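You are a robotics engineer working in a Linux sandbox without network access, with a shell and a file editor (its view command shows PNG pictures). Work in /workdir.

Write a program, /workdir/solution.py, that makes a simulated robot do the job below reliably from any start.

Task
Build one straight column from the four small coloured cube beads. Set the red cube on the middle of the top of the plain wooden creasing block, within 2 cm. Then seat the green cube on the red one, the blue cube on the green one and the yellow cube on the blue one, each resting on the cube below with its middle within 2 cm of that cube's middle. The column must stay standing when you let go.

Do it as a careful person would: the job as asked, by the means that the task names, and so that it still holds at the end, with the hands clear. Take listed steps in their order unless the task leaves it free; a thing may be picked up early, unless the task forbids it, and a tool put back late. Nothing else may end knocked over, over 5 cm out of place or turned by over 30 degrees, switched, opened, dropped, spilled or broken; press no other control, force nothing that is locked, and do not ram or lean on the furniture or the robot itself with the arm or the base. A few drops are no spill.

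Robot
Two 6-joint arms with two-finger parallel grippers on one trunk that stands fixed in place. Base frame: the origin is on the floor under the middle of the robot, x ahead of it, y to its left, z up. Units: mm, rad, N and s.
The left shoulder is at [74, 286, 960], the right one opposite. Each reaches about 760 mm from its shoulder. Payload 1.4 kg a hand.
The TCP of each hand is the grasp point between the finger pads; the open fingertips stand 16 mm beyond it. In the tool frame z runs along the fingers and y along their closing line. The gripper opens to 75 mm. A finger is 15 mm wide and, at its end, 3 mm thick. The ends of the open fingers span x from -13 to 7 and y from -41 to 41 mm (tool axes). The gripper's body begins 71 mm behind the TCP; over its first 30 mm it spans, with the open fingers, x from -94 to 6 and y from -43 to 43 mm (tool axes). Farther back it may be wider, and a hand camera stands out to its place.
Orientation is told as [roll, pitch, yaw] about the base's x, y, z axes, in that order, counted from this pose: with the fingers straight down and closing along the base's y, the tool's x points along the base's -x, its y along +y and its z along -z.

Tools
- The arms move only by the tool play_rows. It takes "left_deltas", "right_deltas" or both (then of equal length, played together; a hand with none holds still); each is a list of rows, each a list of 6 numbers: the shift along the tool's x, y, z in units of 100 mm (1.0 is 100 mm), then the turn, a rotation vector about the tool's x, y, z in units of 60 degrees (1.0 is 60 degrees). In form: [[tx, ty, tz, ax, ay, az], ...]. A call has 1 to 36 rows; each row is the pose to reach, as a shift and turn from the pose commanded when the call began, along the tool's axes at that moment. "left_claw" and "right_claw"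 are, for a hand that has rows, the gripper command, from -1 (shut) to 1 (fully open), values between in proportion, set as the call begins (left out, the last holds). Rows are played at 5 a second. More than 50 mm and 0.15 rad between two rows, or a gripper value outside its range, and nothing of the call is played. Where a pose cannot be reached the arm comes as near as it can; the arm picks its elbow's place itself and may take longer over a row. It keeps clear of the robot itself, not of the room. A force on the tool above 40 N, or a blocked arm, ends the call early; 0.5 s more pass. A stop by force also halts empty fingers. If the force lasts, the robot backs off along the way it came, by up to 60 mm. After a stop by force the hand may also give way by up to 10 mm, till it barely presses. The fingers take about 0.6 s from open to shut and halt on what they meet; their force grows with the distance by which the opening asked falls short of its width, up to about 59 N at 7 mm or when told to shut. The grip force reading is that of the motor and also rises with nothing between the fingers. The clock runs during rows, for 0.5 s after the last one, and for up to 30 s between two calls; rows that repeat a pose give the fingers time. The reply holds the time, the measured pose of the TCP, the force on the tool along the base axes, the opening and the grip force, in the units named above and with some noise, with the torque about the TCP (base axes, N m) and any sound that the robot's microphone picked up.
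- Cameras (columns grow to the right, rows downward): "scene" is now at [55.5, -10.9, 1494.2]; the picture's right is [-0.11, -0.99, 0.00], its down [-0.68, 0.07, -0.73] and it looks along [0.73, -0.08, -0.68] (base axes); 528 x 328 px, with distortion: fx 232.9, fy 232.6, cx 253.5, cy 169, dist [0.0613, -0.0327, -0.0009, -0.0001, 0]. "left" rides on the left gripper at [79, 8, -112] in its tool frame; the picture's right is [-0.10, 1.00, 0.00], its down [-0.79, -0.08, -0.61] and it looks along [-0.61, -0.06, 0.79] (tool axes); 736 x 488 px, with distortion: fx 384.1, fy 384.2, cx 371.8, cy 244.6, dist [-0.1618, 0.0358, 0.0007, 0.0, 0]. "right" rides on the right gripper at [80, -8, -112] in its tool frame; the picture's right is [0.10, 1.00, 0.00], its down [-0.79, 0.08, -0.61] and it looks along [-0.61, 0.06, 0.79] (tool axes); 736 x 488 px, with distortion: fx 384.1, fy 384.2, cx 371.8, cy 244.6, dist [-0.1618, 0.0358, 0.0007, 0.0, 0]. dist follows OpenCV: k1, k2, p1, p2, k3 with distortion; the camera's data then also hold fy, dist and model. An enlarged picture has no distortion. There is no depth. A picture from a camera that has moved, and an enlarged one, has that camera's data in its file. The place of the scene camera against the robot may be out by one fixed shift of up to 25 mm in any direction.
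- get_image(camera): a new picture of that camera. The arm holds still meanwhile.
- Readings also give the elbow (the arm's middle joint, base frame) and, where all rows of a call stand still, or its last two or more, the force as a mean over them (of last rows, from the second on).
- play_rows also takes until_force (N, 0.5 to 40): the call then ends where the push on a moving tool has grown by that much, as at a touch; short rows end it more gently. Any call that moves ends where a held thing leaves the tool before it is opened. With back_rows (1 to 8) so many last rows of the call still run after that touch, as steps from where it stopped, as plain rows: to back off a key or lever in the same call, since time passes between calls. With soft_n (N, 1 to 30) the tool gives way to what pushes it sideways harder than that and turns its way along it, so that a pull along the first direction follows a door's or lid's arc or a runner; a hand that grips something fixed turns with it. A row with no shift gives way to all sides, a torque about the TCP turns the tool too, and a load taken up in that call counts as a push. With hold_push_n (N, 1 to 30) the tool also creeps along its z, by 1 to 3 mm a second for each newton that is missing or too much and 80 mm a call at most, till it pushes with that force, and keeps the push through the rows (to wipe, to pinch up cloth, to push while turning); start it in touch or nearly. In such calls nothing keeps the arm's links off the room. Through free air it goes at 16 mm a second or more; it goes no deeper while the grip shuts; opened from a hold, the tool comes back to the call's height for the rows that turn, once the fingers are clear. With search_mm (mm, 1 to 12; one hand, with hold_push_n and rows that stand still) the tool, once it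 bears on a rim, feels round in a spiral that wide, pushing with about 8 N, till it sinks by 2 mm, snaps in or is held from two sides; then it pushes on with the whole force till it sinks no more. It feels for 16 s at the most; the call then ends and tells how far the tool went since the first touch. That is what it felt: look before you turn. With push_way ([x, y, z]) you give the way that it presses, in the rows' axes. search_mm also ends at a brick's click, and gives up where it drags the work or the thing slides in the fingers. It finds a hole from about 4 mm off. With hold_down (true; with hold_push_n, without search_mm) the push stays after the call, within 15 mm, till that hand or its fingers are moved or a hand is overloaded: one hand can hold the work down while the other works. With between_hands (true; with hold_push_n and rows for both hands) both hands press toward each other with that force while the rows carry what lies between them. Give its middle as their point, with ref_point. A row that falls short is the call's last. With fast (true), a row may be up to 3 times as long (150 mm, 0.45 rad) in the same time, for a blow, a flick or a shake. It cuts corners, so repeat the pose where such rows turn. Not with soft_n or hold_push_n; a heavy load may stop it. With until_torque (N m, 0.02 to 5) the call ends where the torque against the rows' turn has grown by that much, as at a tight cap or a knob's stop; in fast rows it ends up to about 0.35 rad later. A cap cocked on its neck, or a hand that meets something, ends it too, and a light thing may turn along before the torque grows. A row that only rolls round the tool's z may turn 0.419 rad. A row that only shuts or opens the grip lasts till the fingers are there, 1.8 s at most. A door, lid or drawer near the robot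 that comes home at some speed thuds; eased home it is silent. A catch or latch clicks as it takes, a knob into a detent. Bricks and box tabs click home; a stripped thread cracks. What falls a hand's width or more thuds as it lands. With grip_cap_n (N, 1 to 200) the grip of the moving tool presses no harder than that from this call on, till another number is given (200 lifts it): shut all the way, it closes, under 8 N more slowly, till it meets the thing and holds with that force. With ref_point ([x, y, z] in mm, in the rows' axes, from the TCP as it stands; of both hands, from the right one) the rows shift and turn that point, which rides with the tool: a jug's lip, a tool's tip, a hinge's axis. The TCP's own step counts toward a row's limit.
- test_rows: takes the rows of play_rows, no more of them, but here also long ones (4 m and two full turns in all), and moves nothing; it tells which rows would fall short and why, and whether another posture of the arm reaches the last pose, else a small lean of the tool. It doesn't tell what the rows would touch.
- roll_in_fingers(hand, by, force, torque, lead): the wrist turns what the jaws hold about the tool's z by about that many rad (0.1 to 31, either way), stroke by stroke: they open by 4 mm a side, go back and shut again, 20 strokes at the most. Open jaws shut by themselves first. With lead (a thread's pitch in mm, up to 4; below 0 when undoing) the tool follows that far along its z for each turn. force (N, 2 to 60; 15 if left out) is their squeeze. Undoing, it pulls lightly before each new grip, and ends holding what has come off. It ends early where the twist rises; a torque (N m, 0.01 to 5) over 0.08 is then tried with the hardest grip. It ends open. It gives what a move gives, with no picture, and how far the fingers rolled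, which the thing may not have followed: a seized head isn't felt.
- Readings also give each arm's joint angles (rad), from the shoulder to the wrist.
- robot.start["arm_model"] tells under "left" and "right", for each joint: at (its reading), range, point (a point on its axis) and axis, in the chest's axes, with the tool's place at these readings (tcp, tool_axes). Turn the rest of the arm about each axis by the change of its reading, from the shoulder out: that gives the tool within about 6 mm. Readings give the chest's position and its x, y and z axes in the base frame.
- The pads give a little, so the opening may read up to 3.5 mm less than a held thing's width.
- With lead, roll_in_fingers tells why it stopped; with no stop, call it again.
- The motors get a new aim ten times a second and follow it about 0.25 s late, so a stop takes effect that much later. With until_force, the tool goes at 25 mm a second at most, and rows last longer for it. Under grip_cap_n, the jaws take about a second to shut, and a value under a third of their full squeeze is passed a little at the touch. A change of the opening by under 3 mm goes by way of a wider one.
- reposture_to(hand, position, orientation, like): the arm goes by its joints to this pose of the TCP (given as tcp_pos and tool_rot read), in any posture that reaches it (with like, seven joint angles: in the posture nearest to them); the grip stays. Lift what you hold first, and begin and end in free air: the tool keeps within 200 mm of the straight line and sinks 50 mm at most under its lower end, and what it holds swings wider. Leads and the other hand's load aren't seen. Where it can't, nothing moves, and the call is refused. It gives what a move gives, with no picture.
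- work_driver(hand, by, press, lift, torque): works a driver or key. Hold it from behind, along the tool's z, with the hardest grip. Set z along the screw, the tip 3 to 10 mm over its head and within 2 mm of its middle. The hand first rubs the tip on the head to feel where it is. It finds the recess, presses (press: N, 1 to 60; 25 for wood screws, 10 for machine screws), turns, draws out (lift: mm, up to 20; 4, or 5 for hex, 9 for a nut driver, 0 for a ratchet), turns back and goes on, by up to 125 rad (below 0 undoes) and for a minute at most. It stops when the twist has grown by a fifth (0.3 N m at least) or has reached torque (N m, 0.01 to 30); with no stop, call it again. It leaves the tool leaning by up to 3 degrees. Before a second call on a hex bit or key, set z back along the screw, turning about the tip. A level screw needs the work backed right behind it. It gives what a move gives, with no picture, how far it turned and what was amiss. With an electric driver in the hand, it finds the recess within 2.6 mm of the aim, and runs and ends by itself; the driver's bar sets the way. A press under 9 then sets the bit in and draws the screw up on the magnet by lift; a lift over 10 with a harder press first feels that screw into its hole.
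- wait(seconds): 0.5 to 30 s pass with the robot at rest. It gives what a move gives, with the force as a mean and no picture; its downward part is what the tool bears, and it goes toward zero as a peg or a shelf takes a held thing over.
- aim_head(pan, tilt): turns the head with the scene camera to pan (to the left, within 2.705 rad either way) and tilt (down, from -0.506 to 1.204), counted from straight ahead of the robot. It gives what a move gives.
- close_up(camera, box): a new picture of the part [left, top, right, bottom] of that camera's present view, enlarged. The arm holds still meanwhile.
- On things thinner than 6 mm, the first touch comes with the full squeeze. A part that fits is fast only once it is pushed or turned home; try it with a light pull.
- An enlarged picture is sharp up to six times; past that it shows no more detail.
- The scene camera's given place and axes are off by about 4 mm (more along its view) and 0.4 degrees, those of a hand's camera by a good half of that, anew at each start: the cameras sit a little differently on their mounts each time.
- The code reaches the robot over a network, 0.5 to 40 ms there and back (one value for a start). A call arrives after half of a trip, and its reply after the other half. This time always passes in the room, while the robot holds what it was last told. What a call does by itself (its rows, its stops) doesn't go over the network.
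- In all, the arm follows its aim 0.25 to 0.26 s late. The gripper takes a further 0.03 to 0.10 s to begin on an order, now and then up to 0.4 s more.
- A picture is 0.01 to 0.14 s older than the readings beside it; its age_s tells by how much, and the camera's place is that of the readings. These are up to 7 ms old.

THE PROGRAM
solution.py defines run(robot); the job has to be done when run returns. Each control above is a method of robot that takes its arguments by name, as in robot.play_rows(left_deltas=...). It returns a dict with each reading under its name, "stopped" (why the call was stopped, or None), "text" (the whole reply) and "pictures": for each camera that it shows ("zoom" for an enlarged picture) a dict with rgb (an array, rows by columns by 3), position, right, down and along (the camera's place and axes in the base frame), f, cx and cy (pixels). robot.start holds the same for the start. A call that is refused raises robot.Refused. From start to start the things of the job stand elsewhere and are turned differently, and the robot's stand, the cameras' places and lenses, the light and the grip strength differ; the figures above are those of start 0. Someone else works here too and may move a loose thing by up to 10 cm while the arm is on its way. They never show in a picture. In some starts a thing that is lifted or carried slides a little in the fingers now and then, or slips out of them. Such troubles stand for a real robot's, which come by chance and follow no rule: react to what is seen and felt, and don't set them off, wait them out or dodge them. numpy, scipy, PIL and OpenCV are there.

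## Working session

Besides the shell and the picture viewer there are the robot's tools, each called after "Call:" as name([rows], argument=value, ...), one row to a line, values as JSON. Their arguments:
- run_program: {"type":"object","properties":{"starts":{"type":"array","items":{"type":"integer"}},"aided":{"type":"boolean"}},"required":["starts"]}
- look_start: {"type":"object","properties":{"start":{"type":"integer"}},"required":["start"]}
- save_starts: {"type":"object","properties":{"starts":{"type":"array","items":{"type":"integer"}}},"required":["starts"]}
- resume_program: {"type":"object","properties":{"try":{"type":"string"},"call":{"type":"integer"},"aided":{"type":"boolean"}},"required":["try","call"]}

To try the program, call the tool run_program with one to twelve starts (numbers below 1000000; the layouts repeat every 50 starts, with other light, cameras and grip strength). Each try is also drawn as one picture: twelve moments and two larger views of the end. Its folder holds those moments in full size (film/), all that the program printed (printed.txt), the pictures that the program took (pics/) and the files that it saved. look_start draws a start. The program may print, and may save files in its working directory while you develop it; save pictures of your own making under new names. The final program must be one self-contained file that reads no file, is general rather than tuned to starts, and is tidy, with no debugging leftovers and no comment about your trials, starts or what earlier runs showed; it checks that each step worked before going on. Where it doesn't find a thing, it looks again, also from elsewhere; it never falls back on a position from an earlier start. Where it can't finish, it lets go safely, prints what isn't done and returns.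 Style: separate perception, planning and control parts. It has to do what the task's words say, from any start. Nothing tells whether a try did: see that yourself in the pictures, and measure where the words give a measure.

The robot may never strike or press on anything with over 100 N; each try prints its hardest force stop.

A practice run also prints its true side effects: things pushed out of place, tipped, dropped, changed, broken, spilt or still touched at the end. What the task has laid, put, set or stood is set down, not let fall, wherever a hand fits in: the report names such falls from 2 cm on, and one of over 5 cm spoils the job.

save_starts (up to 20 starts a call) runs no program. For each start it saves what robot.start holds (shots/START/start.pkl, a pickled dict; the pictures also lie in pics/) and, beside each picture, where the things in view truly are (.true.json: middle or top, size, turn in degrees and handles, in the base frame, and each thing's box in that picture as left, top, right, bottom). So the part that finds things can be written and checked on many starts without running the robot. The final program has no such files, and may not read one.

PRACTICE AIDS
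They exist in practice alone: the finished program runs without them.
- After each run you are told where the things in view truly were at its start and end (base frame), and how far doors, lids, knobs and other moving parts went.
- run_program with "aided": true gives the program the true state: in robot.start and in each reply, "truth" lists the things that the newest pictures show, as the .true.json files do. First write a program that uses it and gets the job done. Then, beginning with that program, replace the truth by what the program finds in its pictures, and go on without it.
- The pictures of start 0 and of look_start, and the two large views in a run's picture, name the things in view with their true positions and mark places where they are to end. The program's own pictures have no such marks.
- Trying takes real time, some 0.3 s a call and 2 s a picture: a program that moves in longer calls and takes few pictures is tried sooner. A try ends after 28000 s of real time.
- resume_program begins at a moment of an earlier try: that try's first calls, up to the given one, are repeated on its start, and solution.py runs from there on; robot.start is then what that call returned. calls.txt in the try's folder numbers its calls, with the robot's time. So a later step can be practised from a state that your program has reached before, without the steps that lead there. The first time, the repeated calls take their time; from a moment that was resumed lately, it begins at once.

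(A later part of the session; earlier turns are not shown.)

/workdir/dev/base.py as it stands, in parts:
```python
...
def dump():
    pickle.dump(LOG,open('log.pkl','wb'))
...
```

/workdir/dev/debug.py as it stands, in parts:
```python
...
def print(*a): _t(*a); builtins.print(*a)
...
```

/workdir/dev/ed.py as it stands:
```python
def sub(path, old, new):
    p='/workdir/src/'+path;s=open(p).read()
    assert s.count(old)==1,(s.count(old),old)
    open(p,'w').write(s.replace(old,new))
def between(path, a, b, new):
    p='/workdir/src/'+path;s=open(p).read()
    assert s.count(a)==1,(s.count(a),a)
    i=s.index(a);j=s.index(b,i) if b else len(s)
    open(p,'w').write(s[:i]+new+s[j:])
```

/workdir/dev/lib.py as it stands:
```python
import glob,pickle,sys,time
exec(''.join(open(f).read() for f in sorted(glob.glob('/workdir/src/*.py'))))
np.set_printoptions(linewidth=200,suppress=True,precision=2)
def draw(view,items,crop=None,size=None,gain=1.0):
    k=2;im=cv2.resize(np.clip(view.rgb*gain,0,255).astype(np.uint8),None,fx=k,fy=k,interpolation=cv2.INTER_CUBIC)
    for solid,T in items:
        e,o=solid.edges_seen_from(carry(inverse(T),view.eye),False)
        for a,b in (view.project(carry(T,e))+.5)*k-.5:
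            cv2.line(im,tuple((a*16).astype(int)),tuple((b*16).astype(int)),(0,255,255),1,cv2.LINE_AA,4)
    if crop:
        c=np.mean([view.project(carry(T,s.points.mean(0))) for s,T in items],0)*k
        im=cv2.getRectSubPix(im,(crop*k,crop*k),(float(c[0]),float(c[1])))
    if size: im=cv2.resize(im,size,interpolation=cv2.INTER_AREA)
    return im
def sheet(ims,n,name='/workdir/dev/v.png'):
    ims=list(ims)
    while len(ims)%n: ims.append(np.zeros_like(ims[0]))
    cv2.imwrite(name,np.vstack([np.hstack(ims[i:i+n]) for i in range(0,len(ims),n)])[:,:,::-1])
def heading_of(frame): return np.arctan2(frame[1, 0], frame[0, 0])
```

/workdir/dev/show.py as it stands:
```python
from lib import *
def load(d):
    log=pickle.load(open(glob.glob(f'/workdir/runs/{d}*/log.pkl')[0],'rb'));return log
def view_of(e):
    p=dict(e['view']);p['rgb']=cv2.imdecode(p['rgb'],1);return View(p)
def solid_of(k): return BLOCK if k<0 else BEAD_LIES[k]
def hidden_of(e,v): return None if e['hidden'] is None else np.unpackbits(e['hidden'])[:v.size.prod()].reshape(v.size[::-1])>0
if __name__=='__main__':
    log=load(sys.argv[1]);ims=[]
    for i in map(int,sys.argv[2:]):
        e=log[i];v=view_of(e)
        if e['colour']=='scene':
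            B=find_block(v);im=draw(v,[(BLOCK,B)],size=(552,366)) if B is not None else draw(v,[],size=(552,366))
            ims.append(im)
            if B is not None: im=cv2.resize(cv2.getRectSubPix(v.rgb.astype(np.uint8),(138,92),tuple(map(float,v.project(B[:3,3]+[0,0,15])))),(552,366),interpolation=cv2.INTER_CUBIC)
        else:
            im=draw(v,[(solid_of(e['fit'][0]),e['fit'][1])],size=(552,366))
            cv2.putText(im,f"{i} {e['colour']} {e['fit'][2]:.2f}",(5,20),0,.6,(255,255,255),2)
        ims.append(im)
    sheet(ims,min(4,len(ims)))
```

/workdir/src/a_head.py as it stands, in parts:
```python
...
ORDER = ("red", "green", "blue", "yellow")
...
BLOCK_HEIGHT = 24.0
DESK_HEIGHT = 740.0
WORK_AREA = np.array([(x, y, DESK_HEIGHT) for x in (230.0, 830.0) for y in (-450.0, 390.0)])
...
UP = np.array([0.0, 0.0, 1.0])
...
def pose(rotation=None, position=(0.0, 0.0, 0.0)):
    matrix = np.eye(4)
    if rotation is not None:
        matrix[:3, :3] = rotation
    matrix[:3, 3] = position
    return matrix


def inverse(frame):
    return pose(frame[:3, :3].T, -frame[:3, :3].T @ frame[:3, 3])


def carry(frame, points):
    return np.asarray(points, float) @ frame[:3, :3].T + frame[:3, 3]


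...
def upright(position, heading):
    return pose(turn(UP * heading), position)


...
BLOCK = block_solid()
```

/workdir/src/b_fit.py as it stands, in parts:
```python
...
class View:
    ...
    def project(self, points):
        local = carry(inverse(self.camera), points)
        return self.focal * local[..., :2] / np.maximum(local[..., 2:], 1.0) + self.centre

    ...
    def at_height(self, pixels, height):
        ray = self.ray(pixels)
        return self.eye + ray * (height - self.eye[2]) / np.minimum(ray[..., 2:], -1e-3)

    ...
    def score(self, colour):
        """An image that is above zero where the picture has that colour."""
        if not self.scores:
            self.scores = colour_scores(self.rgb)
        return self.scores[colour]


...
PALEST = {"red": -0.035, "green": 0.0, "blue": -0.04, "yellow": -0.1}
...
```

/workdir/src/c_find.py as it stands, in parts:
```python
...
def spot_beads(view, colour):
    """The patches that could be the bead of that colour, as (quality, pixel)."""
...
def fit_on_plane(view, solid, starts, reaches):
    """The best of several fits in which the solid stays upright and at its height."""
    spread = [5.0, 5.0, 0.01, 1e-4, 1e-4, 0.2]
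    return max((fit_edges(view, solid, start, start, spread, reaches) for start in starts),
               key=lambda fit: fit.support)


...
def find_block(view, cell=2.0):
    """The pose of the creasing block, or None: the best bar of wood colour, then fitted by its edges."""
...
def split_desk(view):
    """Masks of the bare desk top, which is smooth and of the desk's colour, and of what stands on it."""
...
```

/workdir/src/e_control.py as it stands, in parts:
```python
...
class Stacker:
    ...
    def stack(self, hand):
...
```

```bash
cd /workdir; python3 dev/sum.py 033_start84 033_start85; grep -n "SURVEY\|^call" runs/033_start84/trace.txt | cut -c1-200; grep -n -B4 -A3 STOPPED runs/033_start85/trace.txt | cut -c1-220; cd dev; rm -f v.png; cat > t30.py <<'EOF'
from show import *
log=load('033_start84');ims=[]
for i,e in enumerate(log):
    if e['colour']!='scene': continue
    v=view_of(e);B=find_block(v)
    P={c:spot_beads(v,c) for c in ORDER}
    print(i,e['built'],B[:3,3],{c:[(round(q,2),v.at_height(p,746).round()[:2].tolist()) for q,p in P[c] if q>0.03] for c in ORDER})
    c=tuple(map(float,v.project(B[:3,3]+[0,0,15])))
    cr=lambda a: cv2.resize(cv2.getRectSubPix(a,(110,110),c),(330,330),interpolation=cv2.INTER_NEAREST)
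    ims.append([cr(v.rgb.astype(np.uint8))]+[cr(np.dstack([np.clip(128+v.score(k)*600,0,255).astype(np.uint8)]*2+[((v.score(k)>PALEST[k])*255).astype(np.uint8)])) for k in ('red','green')]+[cr(np.dstack([(((v.score("desk") > -0.15) | (v.score("wood") > 0)) & (v.score("dark") < 0.05)).astype(np.uint8)*255]*3))])
sheet(sum(ims[1:3],[]),4)
EOF
python3 t30.py
```

```text
== 033_start84
   red l c0.6 r370 l23 sw-13 sk-0 off[-2, -21, 6] | pick 5 [0.7 0. 0.7] g11.4 | seat 19 [-0.3 -1.2 0.7]->[ 1.1 -1. 0.4] 
   green r c1.1 r506 l36 sw31 sk0 off[-6, -6, -3] | pick 5 [-2.1 0.5 -0.3] g11.3 | seat 5 [-1. -0.7 0.4]->[-0.1 -1. 0.3] | !Setback: the red bead is not to be seen. | !Setback: the red bead is not to be seen. | !Setback: the red bead is not to be seen. | !Not done: the column lacks red, green, blue, yellow 
== 033_start85
   red l c2.3 r388 l32 sw68 sk-1 off[-8, -5, -19] | pick 9 [ 0.2 -0.6 0.5] | !STOPPED call 39 stopped in row 1 (left hand): the force on the tool passed its limit at 40 N (the readings are | SHORT g11.7 | seat 5 [-0.8 -0.8 0.1]->[-1.4 -0.2 0.6] #3r.01 #4r.04
   green l c0.6 r406 l15 sw-14 sk-0 off[-11, 4, -10] | pick 5 [-1.2 2. -0.4] g11.5 | seat 7 [-0.8 -0.5 1.1]->[-0.4 -1. 0.8] 
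   blue l c0.5 r347 l16 sw9 sk-0 off[-5, 4, -9] | pick 8 [-0.5 1. 0.2] g11.5 | seat 11 [ 0.3 -0.9 1.2]->[ 0.9 0.8 -0.2] 
   yellow r c0.9 r602 l36 sw4 sk0 off[-8, 12, 4] | pick 5 [-0.5 -0. 0.5] g11.2 | seat 6 [ 0.1 -0.6 0.4]->[-0.2 -0.8 0.2] 
4:call 4 t 8.8
5:SURVEY#0 block [535.1  41.2] -25 column 0 [] loose {'red': [396.0, 163.0, 746.0], 'green': [540.0, -118.0, 746.0], 'blue': [415.0, -161.0, 746.0], 'yellow': [420.0, -102.0, 746.0]}
125:call 105 t 106.1
126:SURVEY#53 block [535.2  41. ] -25 column 1 [array([537.2,  40.5])] loose {'green': [540.0, -118.0, 746.0], 'blue': [415.0, -161.0, 746.0], 'yellow': [420.0, -102.0, 746.0]}
190:call 164 t 165.2
204:call 190 t 206.2
218:call 216 t 247.3
41-    fit#14 red k0 sup 0.90 at [457.4 241.7 744.8] d [0.  0.2 0.1] tilt [-2.  -1.3] drot [-0.1 -0.1 -0.2] f2269
42-  > error [ 0.2 -0.6  0.5] rot [ 2.7  0.5 -0. ]
43-take
44-  left n2 at [458.7 240.5 742. ] moved [ 1.  -0.9 -0.4] lag [ 1.  -0.9 -0.4] ang 0.002 lean 42 gap 29.8 F [ 2. -0. -0.] hw [ 5 12  3  6] ld [-2 -1  3  6] sp 169 
45:STOPPED call 39 stopped in row 1 (left hand): the force on the tool passed its limit at 40 N (the readings are from after the stop); the commanded pose is now the measured one
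46-  left n7 at [459.7 241.5 745.7] moved [1.1 1.1 3.7] lag [2.  0.2 3.3] ang 0.011 lean 42 gap 11.3 F [ 1. -1.  0.] hw [ 5 12  3  2] ld [ -2 -12   3  -2] sp 169 SHORT
47-  left n4 at [453.7 243.5 766.5] moved [-6.1  1.9 20.8] lag [-6.1  1.9 -9.2] ang 0.024 lean 42 gap 11.7 F [-1.  0. -2.] hw [ 5 12  3  3] ld [ -2 -12  -3   3] sp 166 
48-taken 11.7
0 0 [535.16  41.15 764.  ] {'red': [(np.float64(1.0), [396.0, 163.0]), (np.float64(0.08), [321.0, 384.0])], 'green': [(np.float64(0.08), [767.0, -128.0]), (np.float64(0.69), [541.0, -118.0])], 'blue': [(np.float64(0.74), [416.0, -162.0])], 'yellow': [(np.float64(0.06), [735.0, -243.0]), (np.float64(0.75), [421.0, -103.0])]}
53 1 [533.6  136.82 764.  ] {'red': [(np.float64(0.76), [554.0, 42.0]), (np.float64(0.06), [304.0, 300.0]), (np.float64(0.04), [304.0, 281.0])], 'green': [(np.float64(0.11), [768.0, -126.0]), (np.float64(0.72), [542.0, -118.0])], 'blue': [(np.float64(0.74), [416.0, -162.0])], 'yellow': [(np.float64(0.05), [734.0, -244.0]), (np.float64(0.76), [421.0, -103.0])]}
78 2 [533.57 136.85 764.  ] {'red': [(np.float64(0.08), [631.0, 417.0]), (np.float64(0.17), [549.0, 43.0]), (np.float64(0.04), [322.0, 369.0]), (np.float64(0.17), [322.0, 352.0]), (np.float64(0.04), [304.0, 321.0])], 'green': [(np.float64(0.15), [768.0, -127.0]), (np.float64(0.8), [565.0, 42.0])], 'blue': [(np.float64(0.73), [416.0, -162.0])], 'yellow': [(np.float64(0.04), [736.0, -245.0]), (np.float64(0.76), [421.0, -103.0])]}
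79 2 [533.6  136.91 764.  ] {'red': [(np.float64(0.03), [631.0, 417.0]), (np.float64(0.11), [548.0, 42.0]), (np.float64(0.03), [321.0, 381.0]), (np.float64(0.04), [303.0, 327.0])], 'green': [(np.float64(0.15), [768.0, -127.0]), (np.float64(0.8), [565.0, 41.0])], 'blue': [(np.float64(0.74), [416.0, -162.0])], 'yellow': [(np.float64(0.06), [735.0, -243.0]), (np.float64(0.75), [421.0, -103.0])]}
80 2 [533.4  136.86 764.  ] {'red': [(np.float64(0.17), [549.0, 43.0]), (np.float64(0.11), [320.0, 395.0]), (np.float64(0.28), [322.0, 357.0]), (np.float64(0.03), [305.0, 330.0]), (np.float64(0.04), [304.0, 250.0])], 'green': [(np.float64(0.03), [846.0, -146.0]), (np.float64(0.8), [564.0, 42.0])], 'blue': [(np.float64(0.74), [416.0, -162.0])], 'yellow': [(np.float64(0.05), [736.0, -244.0]), (np.float64(0.74), [421.0, -103.0])]}
```

View /workdir/dev/v.png

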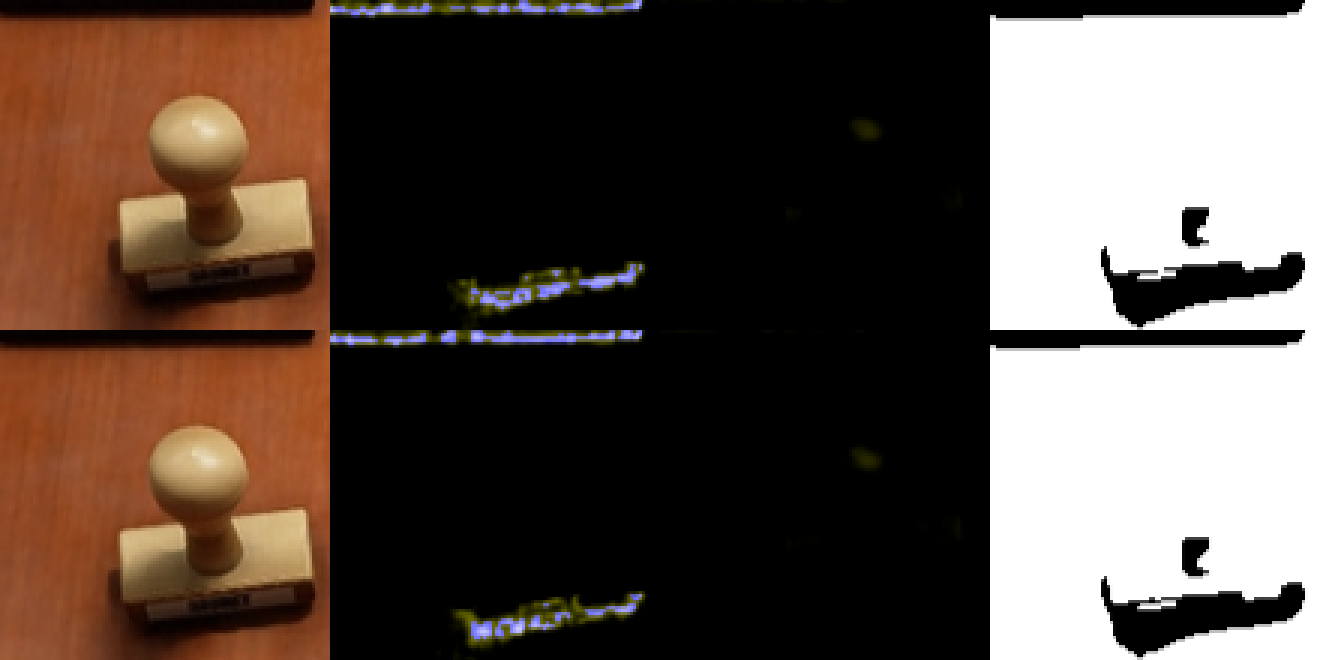

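```bash
cd /workdir/dev; nproc; cat > t31.py <<'EOF'
from show import *
import os,re,json
from multiprocessing import Pool
def cands(view, cell=2.0, n=3):
    low, high = WORK_AREA.min(axis=0), WORK_AREA.max(axis=0)
    grid = np.stack(np.meshgrid(np.arange(low[0], high[0], cell), np.arange(low[1], high[1], cell),
                                [DESK_HEIGHT + BLOCK_HEIGHT / 2], indexing="ij"), axis=-1)[:, :, 0]
    wood = cv2.remap(np.clip(view.score("wood") / 0.05, -1, 1), view.project(grid).astype(np.float32), None, cv2.INTER_LINEAR)
    x, y = np.meshgrid(*[np.arange(-60, 61, cell)] * 2, indexing="ij")
    headings = np.radians(np.arange(0, 180, 10))
    answers = []
    for heading in headings:
        along, across = x * np.cos(heading) + y * np.sin(heading), y * np.cos(heading) - x * np.sin(heading)
        beyond = np.maximum(np.abs(along) - 43, np.abs(across) - 17)
        bar, rim = beyond < 0, (beyond > 4) & (beyond < 14)
        answers.append(cv2.filter2D(wood, -1, bar / bar.sum() - rim / rim.sum()))
    answers = np.array(answers);out=[]
    for _ in range(n):
        k, i, j = np.unravel_index(answers.argmax(), answers.shape)
        starts = [upright(grid[i, j], headings[k] + flip) @ pose(None, [along, -3.0, BLOCK_HEIGHT / 2]) for flip in (0, np.pi) for along in range(-15, 16, 5)]
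        fit = fit_on_plane(view, BLOCK, starts, [7, 5, 3, 2, 2])
        out.append((fit.support, answers[k,i,j], fit.pose))
        answers[:, np.linalg.norm(grid - grid[i, j], axis=-1) < 40] = 0
    return out
def job(d):
    log=pickle.load(open(d+'/log.pkl','rb'));out=[]
    for j,q in enumerate(log):
        if q['colour']!='scene': continue
        out.append((os.path.basename(d),j,q.get('built'),q['view'],cands(view_of(q))))
    return out
if __name__=='__main__':
    ds=[d for d in sorted(glob.glob('/workdir/runs/0*')) if os.path.exists(d+'/log.pkl') and int(os.path.basename(d)[:3])>=12]
    print(len(ds))
    with Pool(2) as p: R=sum(p.map(job,ds),[])
    pickle.dump(R,open('/tmp/scenes.pkl','wb'));print(len(R))
    for n,j,b,_,C in R:
        m=sorted([(s*a,s,a,P) for s,a,P in C],key=lambda t:-t[0])
        if m[0][0]<1.35*m[1][0] or m[0][0]<0.8: print(n,j,b,[(round(x[0],2),round(x[1],2),round(float(x[2]),2),x[3][:2,3].round().tolist()) for x in m[:2]])
EOF
time python3 t31.py | sed 's/np.float[0-9]*//g'
```

```text
2
63
501
031_start61 107 4 [((0.78), 0.75, 1.04, [365.0, 63.0]), ((0.54), 0.48, 1.13, [496.0, 221.0])]
033_start84 53 1 [((0.76), 0.6, 1.28, [534.0, 137.0]), ((0.54), 0.47, 1.15, [836.0, -57.0])]
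033_start84 78 2 [((0.76), 0.6, 1.27, [534.0, 137.0]), ((0.53), 0.46, 1.15, [837.0, -59.0])]
033_start84 79 2 [((0.74), 0.58, 1.28, [534.0, 137.0]), ((0.51), 0.45, 1.13, [659.0, -61.0])]
033_start84 80 2 [((0.73), 0.57, 1.28, [533.0, 137.0]), ((0.51), 0.43, 1.19, [832.0, -77.0])]
real	4m28.863s
user	8m19.308s
sys	0m14.162s
```

```bash
cd /workdir/dev; rm -f v.png; cat > t32.py <<'EOF'
from show import *
log=load('033_start84');v=view_of(log[78])
w=np.clip(128+v.score('wood')*1000,0,255).astype(np.uint8)
sheet([v.rgb.astype(np.uint8),np.dstack([w,w,(v.score('wood')>0)*np.uint8(255)])],1)
R=pickle.load(open('/tmp/scenes.pkl','rb'))
for n,j,b,_,C in R:
    if n=='033_start84': print(j,[(round(s,2),round(float(a),2),P[:2,3].round().tolist()) for s,a,P in C])
import collections
best=[max(range(3),key=lambda k:C[k][0]*C[k][1]) for *_,C in R];print(collections.Counter(best))
A=np.array([[C[k][0],C[k][1]] for (*_,C),k in zip(R,best)]);print(np.percentile(A,[0,1,2,5,25,50],axis=0))
O=np.array([max((C[m][0] for m in range(3) if m!=k and np.linalg.norm((C[m][2]-C[k][2])[:3,3])>30),default=0) for (*_,C),k in zip(R,best)]);print(np.percentile(O,[50,90,99,100]))
print(v.size)
EOF
python3 t32.py
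```

```text
0 [(0.8, 1.32, [535.0, 41.0]), (0.59, 1.28, [534.0, 137.0]), (0.47, 1.18, [836.0, -57.0])]
53 [(0.6, 1.28, [534.0, 137.0]), (0.47, 1.15, [836.0, -57.0]), (0.39, 1.14, [658.0, -60.0])]
78 [(0.6, 1.27, [534.0, 137.0]), (0.46, 1.15, [837.0, -59.0]), (0.45, 1.14, [663.0, -69.0])]
79 [(0.58, 1.28, [534.0, 137.0]), (0.41, 1.19, [830.0, -75.0]), (0.45, 1.13, [659.0, -61.0])]
80 [(0.57, 1.28, [533.0, 137.0]), (0.43, 1.19, [832.0, -77.0]), (0.44, 1.15, [660.0, -61.0])]
Counter({0: 496, 2: 5})
[[0.57 1.04]
 [0.62 1.15]
 [0.64 1.27]
 [0.65 1.37]
 [0.82 1.51]
 [0.84 1.59]]
[0.53 0.6  0.64 0.65]
[1155  593]
```

View /workdir/dev/v.png

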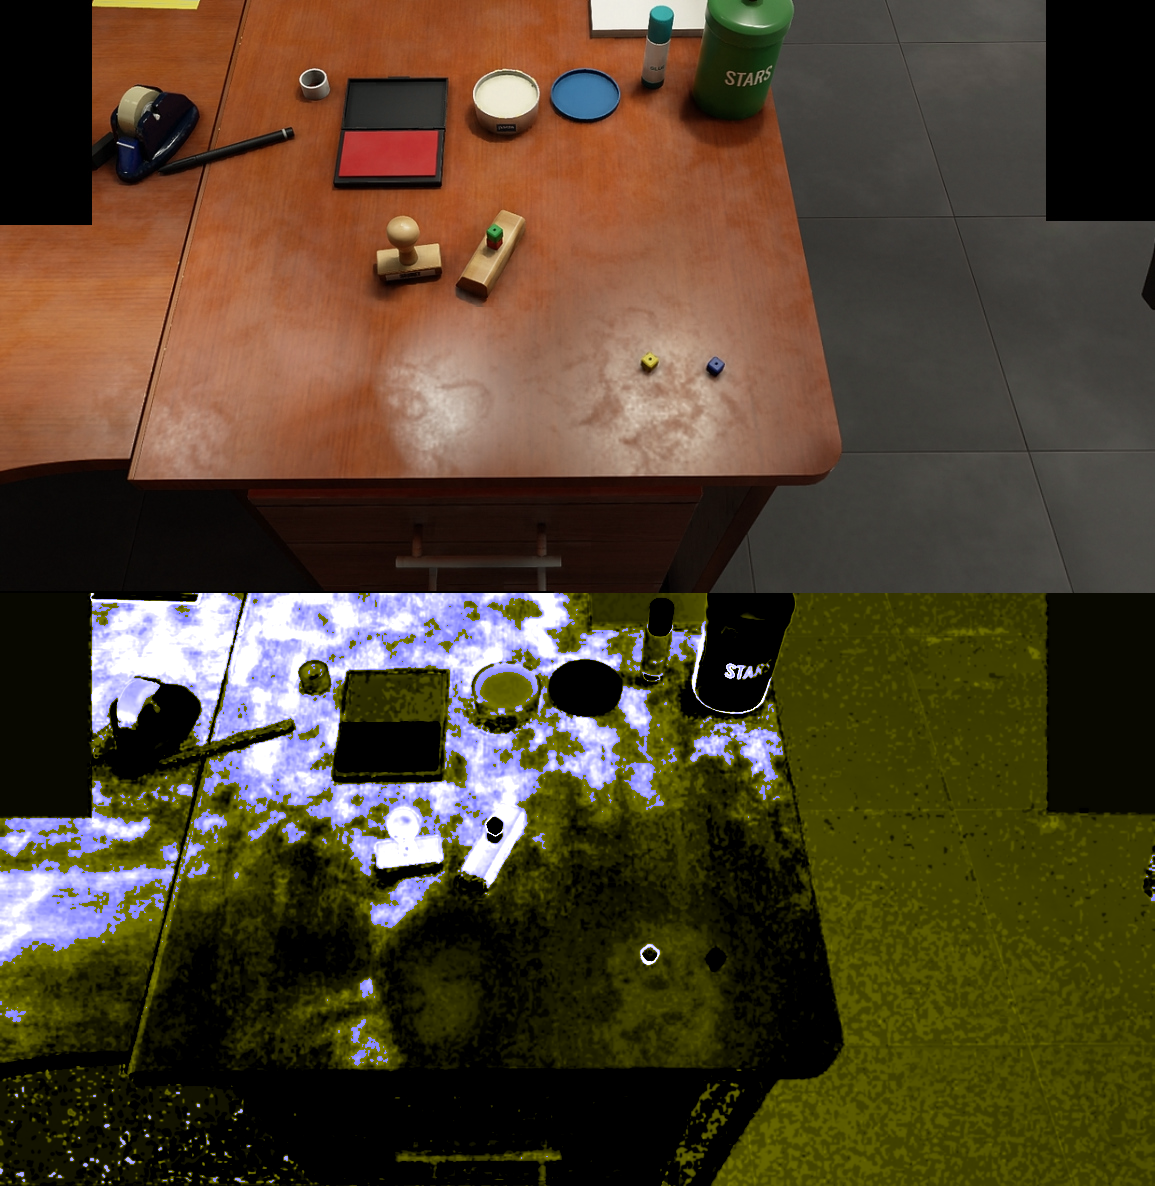

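```bash
cd /workdir/dev; cat > t33.py <<'EOF'
from show import *
from multiprocessing import Pool
R=pickle.load(open('/tmp/scenes.pkl','rb'))
cell=2.0
low, high = WORK_AREA.min(axis=0), WORK_AREA.max(axis=0)
grid = np.stack(np.meshgrid(np.arange(low[0], high[0], cell), np.arange(low[1], high[1], cell),[DESK_HEIGHT + BLOCK_HEIGHT / 2], indexing="ij"), axis=-1)[:, :, 0]
x, y = np.meshgrid(*[np.arange(-60, 61, cell)] * 2, indexing="ij")
K=[]
for heading in np.radians(np.arange(0, 180, 10)):
    along, across = x * np.cos(heading) + y * np.sin(heading), y * np.cos(heading) - x * np.sin(heading)
    beyond = np.maximum(np.abs(along) - 43, np.abs(across) - 17)
    bar, rim = beyond < 0, (beyond > 4) & (beyond < 14)
    K.append(bar / bar.sum() - rim / rim.sum())
def truth(i):
    n,j,b,_,C=R[i]
    if n=='033_start84': C=[r for r in R if r[0]==n][0][4]
    return max(C,key=lambda c:c[0]*c[1])[2]
def job(i):
    v=view_of({'view':R[i][3]});T=truth(i)
    s=cv2.remap(v.score('wood'),v.project(grid).astype(np.float32),None,cv2.INTER_LINEAR)
    def local(size,pct=50):
        small=ndimage.percentile_filter(s[::4,::4],pct,size)
        return cv2.resize(small,s.shape[::-1])
    near=np.linalg.norm((grid-T[:3,3])[...,:2],axis=-1)
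    beads=np.max([cv2.remap(v.score(c),v.project(grid).astype(np.float32),None,cv2.INTER_LINEAR) for c in ORDER],axis=0)>0
    variants={'old':np.clip(s/0.05,-1,1)}
    L=local(17);L2=local(17,65)
    variants['loc']=np.clip((s-np.maximum(L+0.09,0))/0.05,-1,1)
    variants['loc7']=np.clip((s-np.maximum(L+0.07,0))/0.05,-1,1)
    variants['loc65']=np.clip((s-np.maximum(L2+0.07,0))/0.05,-1,1)
    variants['loc65b']=np.clip((s-np.maximum(L2+0.07,-0.02))/0.04,-1,1)
    variants['wide']=np.clip((s-0.03)/0.1,-1,1)
    out={}
    for name,w in variants.items():
        A=np.max([cv2.filter2D(w.astype(np.float32),-1,k) for k in K],axis=0)
        t=A[near<20].max();B=A*(near>45);o=[]
        for _ in range(3):
            ij=np.unravel_index(B.argmax(),B.shape);o.append(B[ij]);B[np.linalg.norm(grid-grid[ij],axis=-1)<40]=0
        out[name]=(t,*o)
    ins=s[(np.abs(carry(inverse(T),grid)[...,:2])<[38,10]).all(-1)]
    return out,np.median(ins),L[near<3].mean()
if __name__=='__main__':
    idx=[i for i in range(len(R)) if i==len(R)-1 or i==0 or R[i+1][0]!=R[i][0] or R[i-1][0]!=R[i][0] or R[i][0] in('033_start84','031_start61')]
    with Pool(2) as p: O=p.map(job,idx)
    for name in O[0][0]:
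        M=np.array([o[0][name] for o in O]);r=M[:,0]/M[:,1]
        print(name,'true',np.percentile(M[:,0],[0,2,10,50]),'other',np.percentile(M[:,1],[50,90,100]),'ratio',np.percentile(r,[0,2,10,50]),'vs 2nd',(M[:,0]/M[:,2]).min().round(2),'worst',[R[idx[k]][:2] for k in np.argsort(r)[:3]])
    I=np.array([o[1:] for o in O]);print('inside',np.percentile(I[:,0],[0,5,50,100]),'local',np.percentile(I[:,1],[0,5,50,95,100]),'diff',np.percentile(I[:,0]-I[:,1],[0,5,50,100]))
    print([(r[0],r[1],round(max(r[4],key=lambda c:c[0]*c[1])[0],2)) for r in R if max(r[4],key=lambda c:c[0]*c[1])[0]<0.72])
EOF
time python3 t33.py
```

```text
old true [1.04 1.06 1.33 1.63] other [1.19 1.28 1.35] ratio [0.82 0.86 1.08 1.4 ] vs 2nd 0.88 worst [('033_start84', 79), ('033_start84', 78), ('033_start84', 80)]
loc true [1.04 1.08 1.41 1.64] other [1.15 1.3  1.39] ratio [0.94 0.96 1.16 1.4 ] vs 2nd 1.05 worst [('031_start61', 107), ('031_start61', 28), ('031_start61', 80)]
loc7 true [1.04 1.08 1.42 1.64] other [1.22 1.31 1.38] ratio [0.92 0.94 1.13 1.39] vs 2nd 1.0 worst [('031_start61', 107), ('031_start61', 28), ('031_start61', 80)]
loc65 true [1.04 1.08 1.35 1.63] other [1.12 1.24 1.32] ratio [0.95 0.97 1.2  1.47] vs 2nd 1.16 worst [('031_start61', 107), ('031_start61', 28), ('031_start61', 80)]
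loc65b true [1.13 1.18 1.41 1.72] other [1.15 1.27 1.39] ratio [1.   1.03 1.23 1.51] vs 2nd 1.22 worst [('031_start61', 107), ('031_start61', 28), ('031_start61', 80)]
wide true [0.92 0.94 1.11 1.4 ] other [1.   1.15 1.19] ratio [0.91 0.94 1.09 1.38] vs 2nd 1.04 worst [('033_start84', 79), ('033_start84', 78), ('033_start84', 80)]
inside [-0.05  0.01  0.06  0.13] local [-0.14 -0.13 -0.1  -0.07 -0.04] diff [0.09 0.11 0.16 0.21]
[('014_start33', 0, 0.67), ('014_start33', 25, 0.68), ('014_start33', 36, 0.68), ('014_start33', 83, 0.69), ('014_start33', 110, 0.71), ('018_start55', 41, 0.61), ('018_start55', 94, 0.63), ('018_start55', 145, 0.65), ('018_start55', 175, 0.64), ('026_start83', 27, 0.64), ('026_start83', 39, 0.64), ('026_start83', 49, 0.64), ('026_start83', 58, 0.64), ('026_start83', 67, 0.64), ('026_start83', 76, 0.65), ('026_start83', 84, 0.64), ('026_start83', 93, 0.64), ('026_start83', 122, 0.65), ('026_start83', 173, 0.66), ('027_start83', 0, 0.7), ('027_start83', 1, 0.64), ('028_start83', 0, 0.68), ('028_start83', 33, 0.69), ('030_start122', 31, 0.69), ('030_start122', 34, 0.69), ('030_start122', 41, 0.67), ('030_start122', 52, 0.67), ('030_start122', 115, 0.68), ('030_start122', 132, 0.68), ('030_start133', 0, 0.63), ('030_start133', 33, 0.66), ('030_start133', 71, 0.7), ('030_start133', 96, 0.69), ('031_start172', 33, 0.71), ('031_start62', 70, 0.63), ('031_start62', 97, 0.65), ('032_start63', 45, 0.67), ('032_start72', 42, 0.62), ('033_start74', 36, 0.65), ('033_start74', 96, 0.68), ('033_start74', 125, 0.66), ('033_start74', 173, 0.65), ('033_start77', 31, 0.71), ('033_start77', 63, 0.64), ('033_start77', 90, 0.64), ('033_start77', 121, 0.63), ('033_start84', 53, 0.6), ('033_start84', 78, 0.6), ('033_start84', 79, 0.58), ('033_start84', 80, 0.57)]
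real	2m6.706s
user	3m57.057s
sys	0m4.630s
```

```bash
cd /workdir/dev; rm -f v.png; cat > t34.py <<'EOF'
from show import *
R=pickle.load(open('/tmp/scenes.pkl','rb'))
want=[('018_start55',41),('026_start83',39),('030_start122',41),('030_start133',0),('031_start62',70),('032_start72',42),('033_start74',36),('033_start77',121),('031_start61',107),('033_start84',0)]
ims=[]
for n,j,b,p,C in R:
    if (n,j) in want:
        v=view_of({'view':p});s,a,P=max(C,key=lambda c:c[0]*c[1])
        im=draw(v,[(BLOCK,P)],crop=130,size=(300,300));cv2.putText(im,f'{n[4:]} {s:.2f} {a:.2f}',(5,20),0,.55,(255,255,255),2);ims.append(im)
O=sorted([(c[0],c[1],n,p,c[2]) for n,j,b,p,C in R for c in C if np.linalg.norm((c[2]-max(C,key=lambda c:c[0]*c[1])[2])[:3,3])>40],key=lambda t:-t[0]);seen=set()
for s,a,n,p,P in O:
    if n in seen or len(seen)>=5: continue
    seen.add(n);v=view_of({'view':p});im=draw(v,[(BLOCK,P)],crop=130,size=(300,300));cv2.putText(im,f'{n[4:]} {s:.2f} {a:.2f}',(5,20),0,.55,(255,255,255),2);ims.append(im)
sheet(ims,5)
EOF
python3 t34.py
```

```text
(no output)
```

View /workdir/dev/v.png

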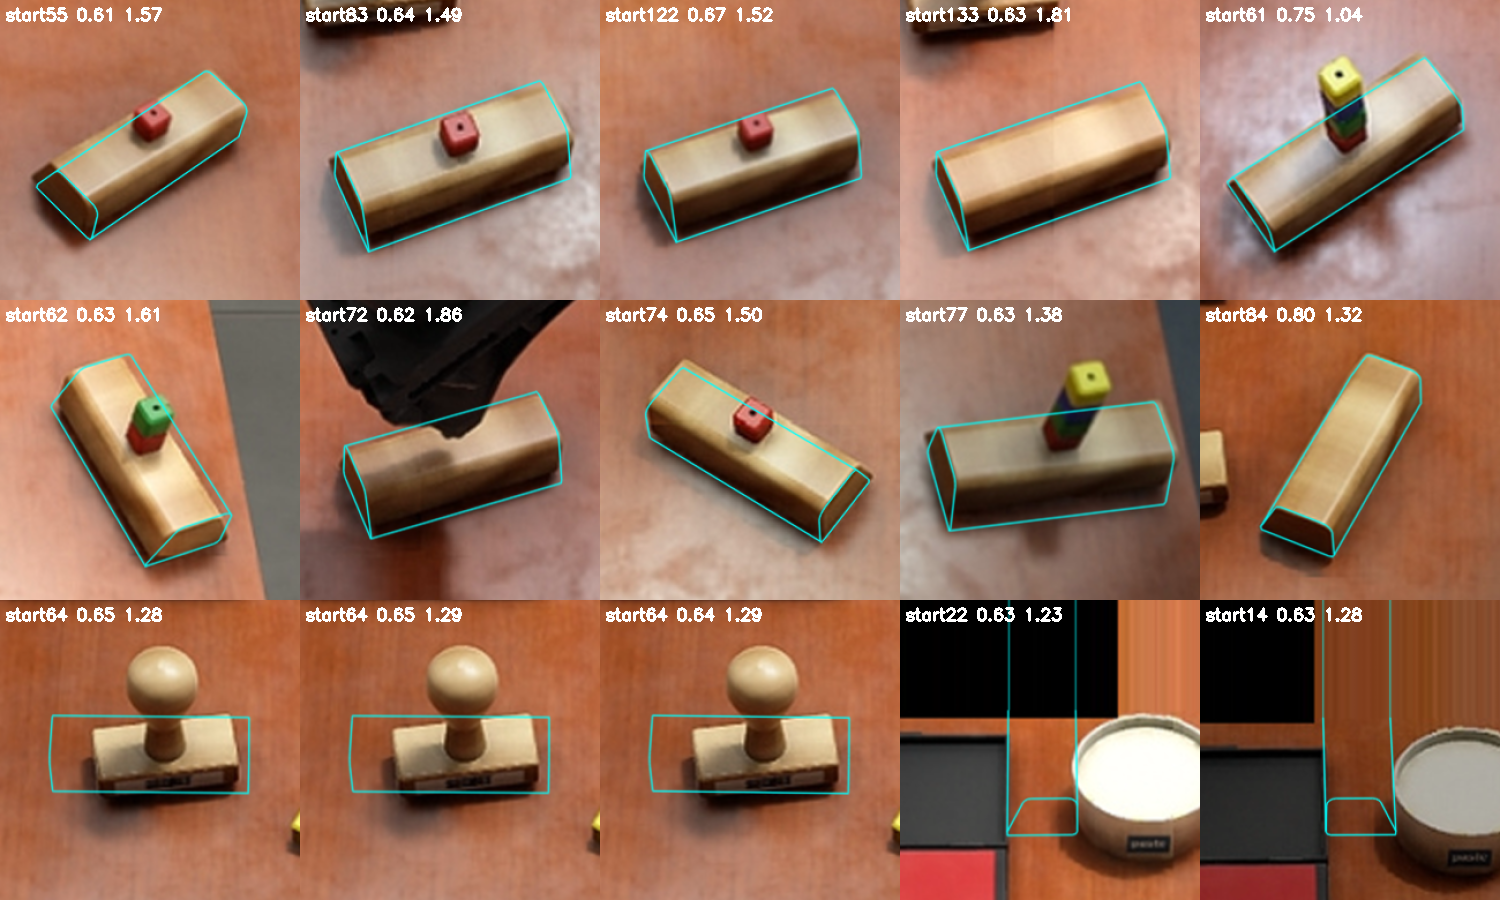

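```bash
cd /workdir/dev; cat > /tmp/e.py <<'EOF'
import sys; sys.path.insert(0,'/workdir/dev')
from ed import *
between('c_find.py','def find_block(view, cell=2.0):','def split_desk(view):','''def wooden_bars(view, count=5, cell=2.0):
    """The places that look most like a bar of paler wood than the desk around it, as (likeness, pose)."""
    low, high = WORK_AREA.min(axis=0), WORK_AREA.max(axis=0)
    grid = np.stack(np.meshgrid(np.arange(low[0], high[0], cell), np.arange(low[1], high[1], cell),
                                [DESK_HEIGHT + BLOCK_HEIGHT / 2], indexing="ij"), axis=-1)[:, :, 0]
    wood = cv2.remap(view.score("wood"), view.project(grid).astype(np.float32), None, cv2.INTER_LINEAR)
    around = cv2.resize(ndimage.percentile_filter(wood[::4, ::4], 65, 17), wood.shape[::-1])
    wood = np.clip((wood - np.maximum(around + 0.07, -0.02)) / 0.04, -1, 1)
    x, y = np.meshgrid(*[np.arange(-60, 61, cell)] * 2, indexing="ij")
    headings = np.radians(np.arange(0, 180, 10))
    likeness = np.zeros(headings.shape + wood.shape)
    for k, heading in enumerate(headings):
        along, across = x * np.cos(heading) + y * np.sin(heading), y * np.cos(heading) - x * np.sin(heading)
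        beyond = np.maximum(np.abs(along) - 43, np.abs(across) - 17)
        bar, rim = beyond < 0, (beyond > 4) & (beyond < 14)
        likeness[k] = cv2.filter2D(wood, -1, bar / bar.sum() - rim / rim.sum())
    for _ in range(count):
        k, i, j = np.unravel_index(likeness.argmax(), likeness.shape)
        yield likeness[k, i, j], upright(grid[i, j] + UP * BLOCK_HEIGHT / 2, headings[k])
        likeness[:, np.linalg.norm(grid - grid[i, j], axis=-1) < 40] = 0


def fit_block(view, bar):
    """Fit the block near a rough pose, either way round: first its length, then its width."""
    fit = fit_on_plane(view, BLOCK, [bar @ upright([along, 0, 0], flip) for flip in (0, np.pi)
                                     for along in range(-15, 16, 5)], [7, 5, 3, 2, 2])
    return fit_on_plane(view, BLOCK, [fit.pose @ upright([0, across, 0], flip) for flip in (0, np.pi)
                                      for across in range(-9, 10, 3)], [4, 3, 2, 2])


def find_block(view):
    """The pose of the creasing block, or None; its edges tell it from the stamp, which is of the same wood."""
    best, best_merit = None, 0.5
    for likeness, bar in wooden_bars(view):
        fit = fit_block(view, bar)
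        if fit.support ** 2 * likeness > best_merit:
            best, best_merit = fit.pose, fit.support ** 2 * likeness
    return best


''')
EOF
python3 /tmp/e.py; cat > t35.py <<'EOF'
from show import *
from multiprocessing import Pool
R=pickle.load(open('/tmp/scenes.pkl','rb'))
def truth(i):
    n,j,b,_,C=R[i]
    if n=='033_start84': C=[r for r in R if r[0]==n][0][4]
    return max(C,key=lambda c:c[0]*c[1])[2]
def job(i):
    v=view_of({'view':R[i][3]});T=truth(i);t0=time.process_time()
    C=[(fit_block(v,b),l) for l,b in wooden_bars(v)]
    return i,[(f.support,l,f.pose,np.linalg.norm((f.pose-T)[:3,3])) for f,l in C],time.process_time()-t0
if __name__=='__main__':
    hard=[i for i,r in enumerate(R) if max(r[4],key=lambda c:c[0]*c[1])[0]<0.72][::2]
    idx=sorted(set(hard+[i for i in range(len(R)) if i==len(R)-1 or i==0 or R[i+1][0]!=R[i][0] or R[i-1][0]!=R[i][0] or R[i][0] in('033_start84','031_start61')]))
    with Pool(2) as p: O=p.map(job,idx)
    pickle.dump(O,open('/tmp/o35.pkl','wb'))
    rows=[]
    for i,C,t in O:
        tr=max([c for c in C if c[3]<15],key=lambda c:c[0]**2*c[1],default=(0,0));ot=max([c for c in C if c[3]>=15],key=lambda c:c[0]**2*c[1])
        rows.append((tr[0],tr[1],tr[0]**2*tr[1],ot[0],ot[1],ot[0]**2*ot[1],max(c[0] for c in C if c[3]>=15),ot[3],t))
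    M=np.array(rows);print(len(M));print(np.percentile(M,[0,2,10,50,90,98,100],axis=0))
    for k in np.argsort(M[:,2]/M[:,5])[:8]: print(R[idx[k]][:2],M[k])
EOF
time python3 t35.py
```

```text
150
[[  0.63   1.13   0.64   0.45   0.74   0.22   0.45  15.05   1.4 ]
 [  0.73   1.18   0.81   0.46   0.82   0.24   0.48  17.21   1.45]
 [  0.78   1.45   0.92   0.49   0.87   0.26   0.52  21.5    1.49]
 [  0.86   1.7    1.25   0.58   1.09   0.36   0.59 190.28   1.72]
 [  0.92   1.88   1.52   0.64   1.23   0.42   0.65 413.63   2.76]
 [  0.94   1.97   1.68   0.67   1.37   0.46   0.67 450.25   3.06]
 [  0.96   1.99   1.72   0.87   1.39   0.68   0.87 532.41   3.12]]
('014_start14', 0) [  0.85   1.8    1.29   0.87   0.9    0.68   0.87 417.12   1.4 ]
('033_start84', 78) [ 0.79  1.33  0.83  0.67  0.87  0.38  0.67 17.21  1.73]
('033_start84', 80) [ 0.77  1.35  0.81  0.64  0.89  0.36  0.64 15.05  1.88]
('033_start84', 79) [ 0.8   1.34  0.85  0.66  0.87  0.38  0.66 16.96  1.64]
('033_start84', 53) [ 0.8   1.33  0.85  0.65  0.88  0.37  0.65 16.04  1.8 ]
('014_start14', 127) [  0.8    1.6    1.02   0.59   1.25   0.44   0.59 352.26   1.41]
('026_start83', 173) [  0.73   1.66   0.88   0.65   0.89   0.38   0.65 429.71   2.88]
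('032_start63', 45) [  0.81   1.74   1.14   0.65   1.16   0.49   0.65 272.67   1.67]
real	2m31.675s
user	4m51.004s
sys	0m4.865s
```

```bash
cd /workdir/dev; sed -n 5,52p ../runs/033_start85/trace.txt | cut -c1-200; sed -n 36,41p ../runs/033_start85/calls.txt | cut -c1-400; rm -f v.png; python3 show.py 033_start85 2 3 4 5 6 7 13 14
```

```text
SURVEY#0 block [466.5  39.7] -29 column 0 [] loose {'red': [449.0, 230.0, 746.0], 'green': [450.0, 151.0, 746.0], 'blue': [395.0, 188.0, 746.0], 'yellow': [600.0, -29.0, 746.0]}
plan red fetch left cost 1.8 radial 395 lean 49 swing -24 skew -0 ()
  left n11 at [411.1 256.8 873.3] moved [  71.8 -143.2 -110.3] lag [1.5 0.6 3.3] ang 0.008 lean 49 gap 75.0 F [0. 1. 2.] hw [ 5 11  6  5] ld [  5 -11   6  -5] sp 288 
calibrate left True [-2.3 -1.5  4.1]
  left n5 at [411.3 256.7 810.2] moved [ -2.9   3.9 -63. ] lag [1.7 0.5 2.2] ang 0.005 lean 49 gap 29.8 F [-0. -0.  3.] hw [ 5 11  6  5] ld [-5 11  6 -5] sp 316 
    fit#1 red k0 sup 0.91 at [442.1 224.8 726.3] d [ -6.8  -5.2 -39.7] tilt [7.6 4.4] drot [-4.3  7.7  1. ] f911
    fit#2 red k0 sup 0.91 at [441.2 225.4 726.9] d [-0.9  0.7  0.6] tilt [8.3 4.3] drot [0.1 0.7 0.1] f1993
plan red direct left cost 2.3 radial 388 lean 32 swing 68 skew -1 (array([ -7.6,  -4.6, -19.1]),)
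  left n23 at [448.4 226.  774.7] moved [ 37.4 -30.7 -36.3] lag [-0.2  0.8  2.3] ang 0.007 lean 32 gap 29.8 F [-4.  2.  1.] hw [ 5 11  6  5] ld [ 5 11 -6  5] sp 149 
    fit#3 red k0 sup 0.01 at [446.1 225.3 729.9] d [ 4.9 -0.1  3. ] tilt [8.2 4.3] drot [-0.  -0.1  0.1] f2105
    fit#4 red k0 sup 0.04 at [446.2 231.8 738.5] d [0.1 6.5 8.6] tilt [9.8 3.3] drot [ -2.3   0.1 -20.8] f2105
    fit#5 red k0 sup 0.82 at [457.1 244.7 741.2] d [15.9 19.3 14.3] tilt [2.4 2.8] drot [ 1.6 -5.9  0.6] f1375
    fit#6 red k0 sup 0.90 at [455.9 243.1 743.5] d [-1.2 -1.7  2.3] tilt [-0.7 -1.9] drot [ 4.6 -3.1  0.1] f2191
  > error [-16.1  -2.   35.1] rot [ 3.   9.6 -1.1]
  left n5 at [457.6 240.  766.8] moved [ 9.6 13.4 -8.2] lag [-0.1  0.1 -1.6] ang 0.010 lean 42 gap 29.8 F [ 1.  1. -0.] hw [ 5 17 11  2] ld [  5 -17  11  -2] sp 172 
    fit#7 red k0 sup 0.93 at [458.5 241.4 744.7] d [ 2.5 -1.6  1.2] tilt [-1.8 -1.2] drot [-0.6 -1.  -0.9] f2204
  > error [-0.1  0.7 25.7] rot [0.7 0.2 1.1]
  left n7 at [456.1 240.5 745.9] moved [ -0.7  -0.4 -21.6] lag [ 3.7 -2.1  4.8] ang 0.015 lean 42 gap 29.8 F [0. 0. 2.] hw [ 5  6 11  2] ld [ 0  6 11 -2] sp 178 
    fit#8 red k0 sup 0.89 at [457.4 241.  744.7] d [-1.1 -0.4 -0.1] tilt [-1.6 -1.3] drot [0.  0.2 0.2] f2241
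  > error [-0.4  1.7  4.6] rot [ 0.9 -0.  -0.2]
  left n4 at [461.6 238.5 744.9] moved [ 6.2 -2.7 -1.4] lag [-1.5 -0.1  1.9] ang 0.003 lean 42 gap 29.8 F [-0.  1.  1.] hw [5 6 7 2] ld [ 0  6 -7 -2] sp 172 
    fit#9 red k0 sup 0.91 at [457.4 240.1 744.6] d [ 0.  -0.9 -0.1] tilt [-1.8 -1.2] drot [-0.1 -0.2 -0.2] f2268
  > error [ 1.3 -3.4  3.8] rot [ 0.6 -0.1 -0.3]
  left n4 at [453.  241.4 740.5] moved [-7.7  2.5 -5. ] lag [-2.1  1.6 -6.4] ang 0.011 lean 42 gap 29.8 F [ 4. -0. -3.] hw [ 5 14  3  2] ld [  4 -14   3  -2] sp 178 
    fit#10 red k0 sup 0.89 at [457.5 240.7 745. ] d [0.1 0.7 0.4] tilt [-1.8 -1.3] drot [ 0.2 -0.   0.2] f2271
  > error [-1.4  5.3 -0.8] rot [ 1.5  0.2 -0.5]
  left n4 at [451.5 241.7 750.2] moved [-0.5 -0.4  9.2] lag [-3.6  2.2 -5.2] ang 0.012 lean 42 gap 29.8 F [ 2.  0. -3.] hw [ 5 14  3  2] ld [  3 -14  -3   2] sp 177 
    fit#11 red k0 sup 0.92 at [458.  241.3 745. ] d [0.5 0.5 0. ] tilt [-1.7 -1.3] drot [-0.1  0.1  0. ] f2257
  > error [-2.2  6.7  8.8] rot [ 1.6  0.2 -0.4]
  left n4 at [455.8 241.4 749. ] moved [ 5.2 -1.1 -1.6] lag [-0.7 -0.4  3.6] ang 0.012 lean 42 gap 29.8 F [-2.  1.  2.] hw [ 5 12  3  2] ld [-1 12 -3  2] sp 170 
    fit#12 red k0 sup 0.91 at [457.8 242.1 744.7] d [-0.1  0.8 -0.3] tilt [-1.7 -1.3] drot [0.1 0.1 0.1] f2262
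  > error [-0.8  2.2  7.8] rot [ 2.1  0.3 -0.3]
  left n3 at [457.1 240.6 742.9] moved [ 2.1 -1.4 -6.5] lag [-3.  -0.6  2. ] ang 0.006 lean 42 gap 29.8 F [-4.  2.  1.] hw [ 5 12  3  5] ld [-3 12 -3 -5] sp 168 
    fit#13 red k0 sup 0.88 at [457.4 241.5 744.8] d [-0.4 -0.6  0.1] tilt [-1.9 -1.4] drot [ 0.1 -0.2 -0.1] f2249
  > error [-0.3  0.8  1.7] rot [ 2.6  0.5 -0.3]
  left n3 at [458.8 240.3 741.9] moved [ 2.6 -1.1 -1.5] lag [-2.2 -0.7  2.1] ang 0.004 lean 42 gap 29.8 F [-3.  2.  1.] hw [ 5 12  3  6] ld [-3 12 -3 -6] sp 167 
    fit#14 red k0 sup 0.90 at [457.4 241.7 744.8] d [0.  0.2 0.1] tilt [-2.  -1.3] drot [-0.1 -0.1 -0.2] f2269
  > error [ 0.2 -0.6  0.5] rot [ 2.7  0.5 -0. ]
take
  left n2 at [458.7 240.5 742. ] moved [ 1.  -0.9 -0.4] lag [ 1.  -0.9 -0.4] ang 0.002 lean 42 gap 29.8 F [ 2. -0. -0.] hw [ 5 12  3  6] ld [-2 -1  3  6] sp 169 
STOPPED call 39 stopped in row 1 (left hand): the force on the tool passed its limit at 40 N (the readings are from after the stop); the commanded pose is now the measured one
  left n7 at [459.7 241.5 745.7] moved [1.1 1.1 3.7] lag [2.  0.2 3.3] ang 0.011 lean 42 gap 11.3 F [ 1. -1.  0.] hw [ 5 12  3  2] ld [ -2 -12   3  -2] sp 169 SHORT
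  left n4 at [453.7 243.5 766.5] moved [-6.1  1.9 20.8] lag [-6.1  1.9 -9.2] ang 0.024 lean 42 gap 11.7 F [-1.  0. -2.] hw [ 5 12  3  3] ld [ -2 -12  -3   3] sp 166 
taken 11.7
    fit#15 red k0 sup 0.90 at [452.6 243.7 768.9] d [-0.2 -0.6 -0.8] tilt [-0.6 -1.9] drot [-0.2  0.6  0.2] f2119
    fit#16 red k0 sup 0.90 at [452.7 243.7 768.8] d [ 0.1  0.1 -0. ] tilt [-0.7 -1.8] drot [-0.1 -0.2 -0.6] f2112
  left n3 at [454.3 242.8 777.4] moved [ 1.7 -1.1 10.5] lag [-5.4  1.3 -9.5] ang 0.026 lean 42 gap 11.7 F [ 0.  0. -2.] hw [ 5 12  3  3] ld [ -2 -12  -3   3] sp 164 
  left n21 at [438.3  59.6 785.7] moved [ -16.1 -183.3    8.3] lag [-1.3  3.6 -1.2] ang 0.014 lean 40 gap 11.7 F [-2.  3.  1.] hw [ 5 11  6  5] ld [  5 -11   6  -5] sp 209 
36 49.7 s play_rows
37 49.7 s close_up
38 50.9 s play_rows
39 52.8 s play_rows
40 54.1 s play_rows
41 54.2 s close_up
```

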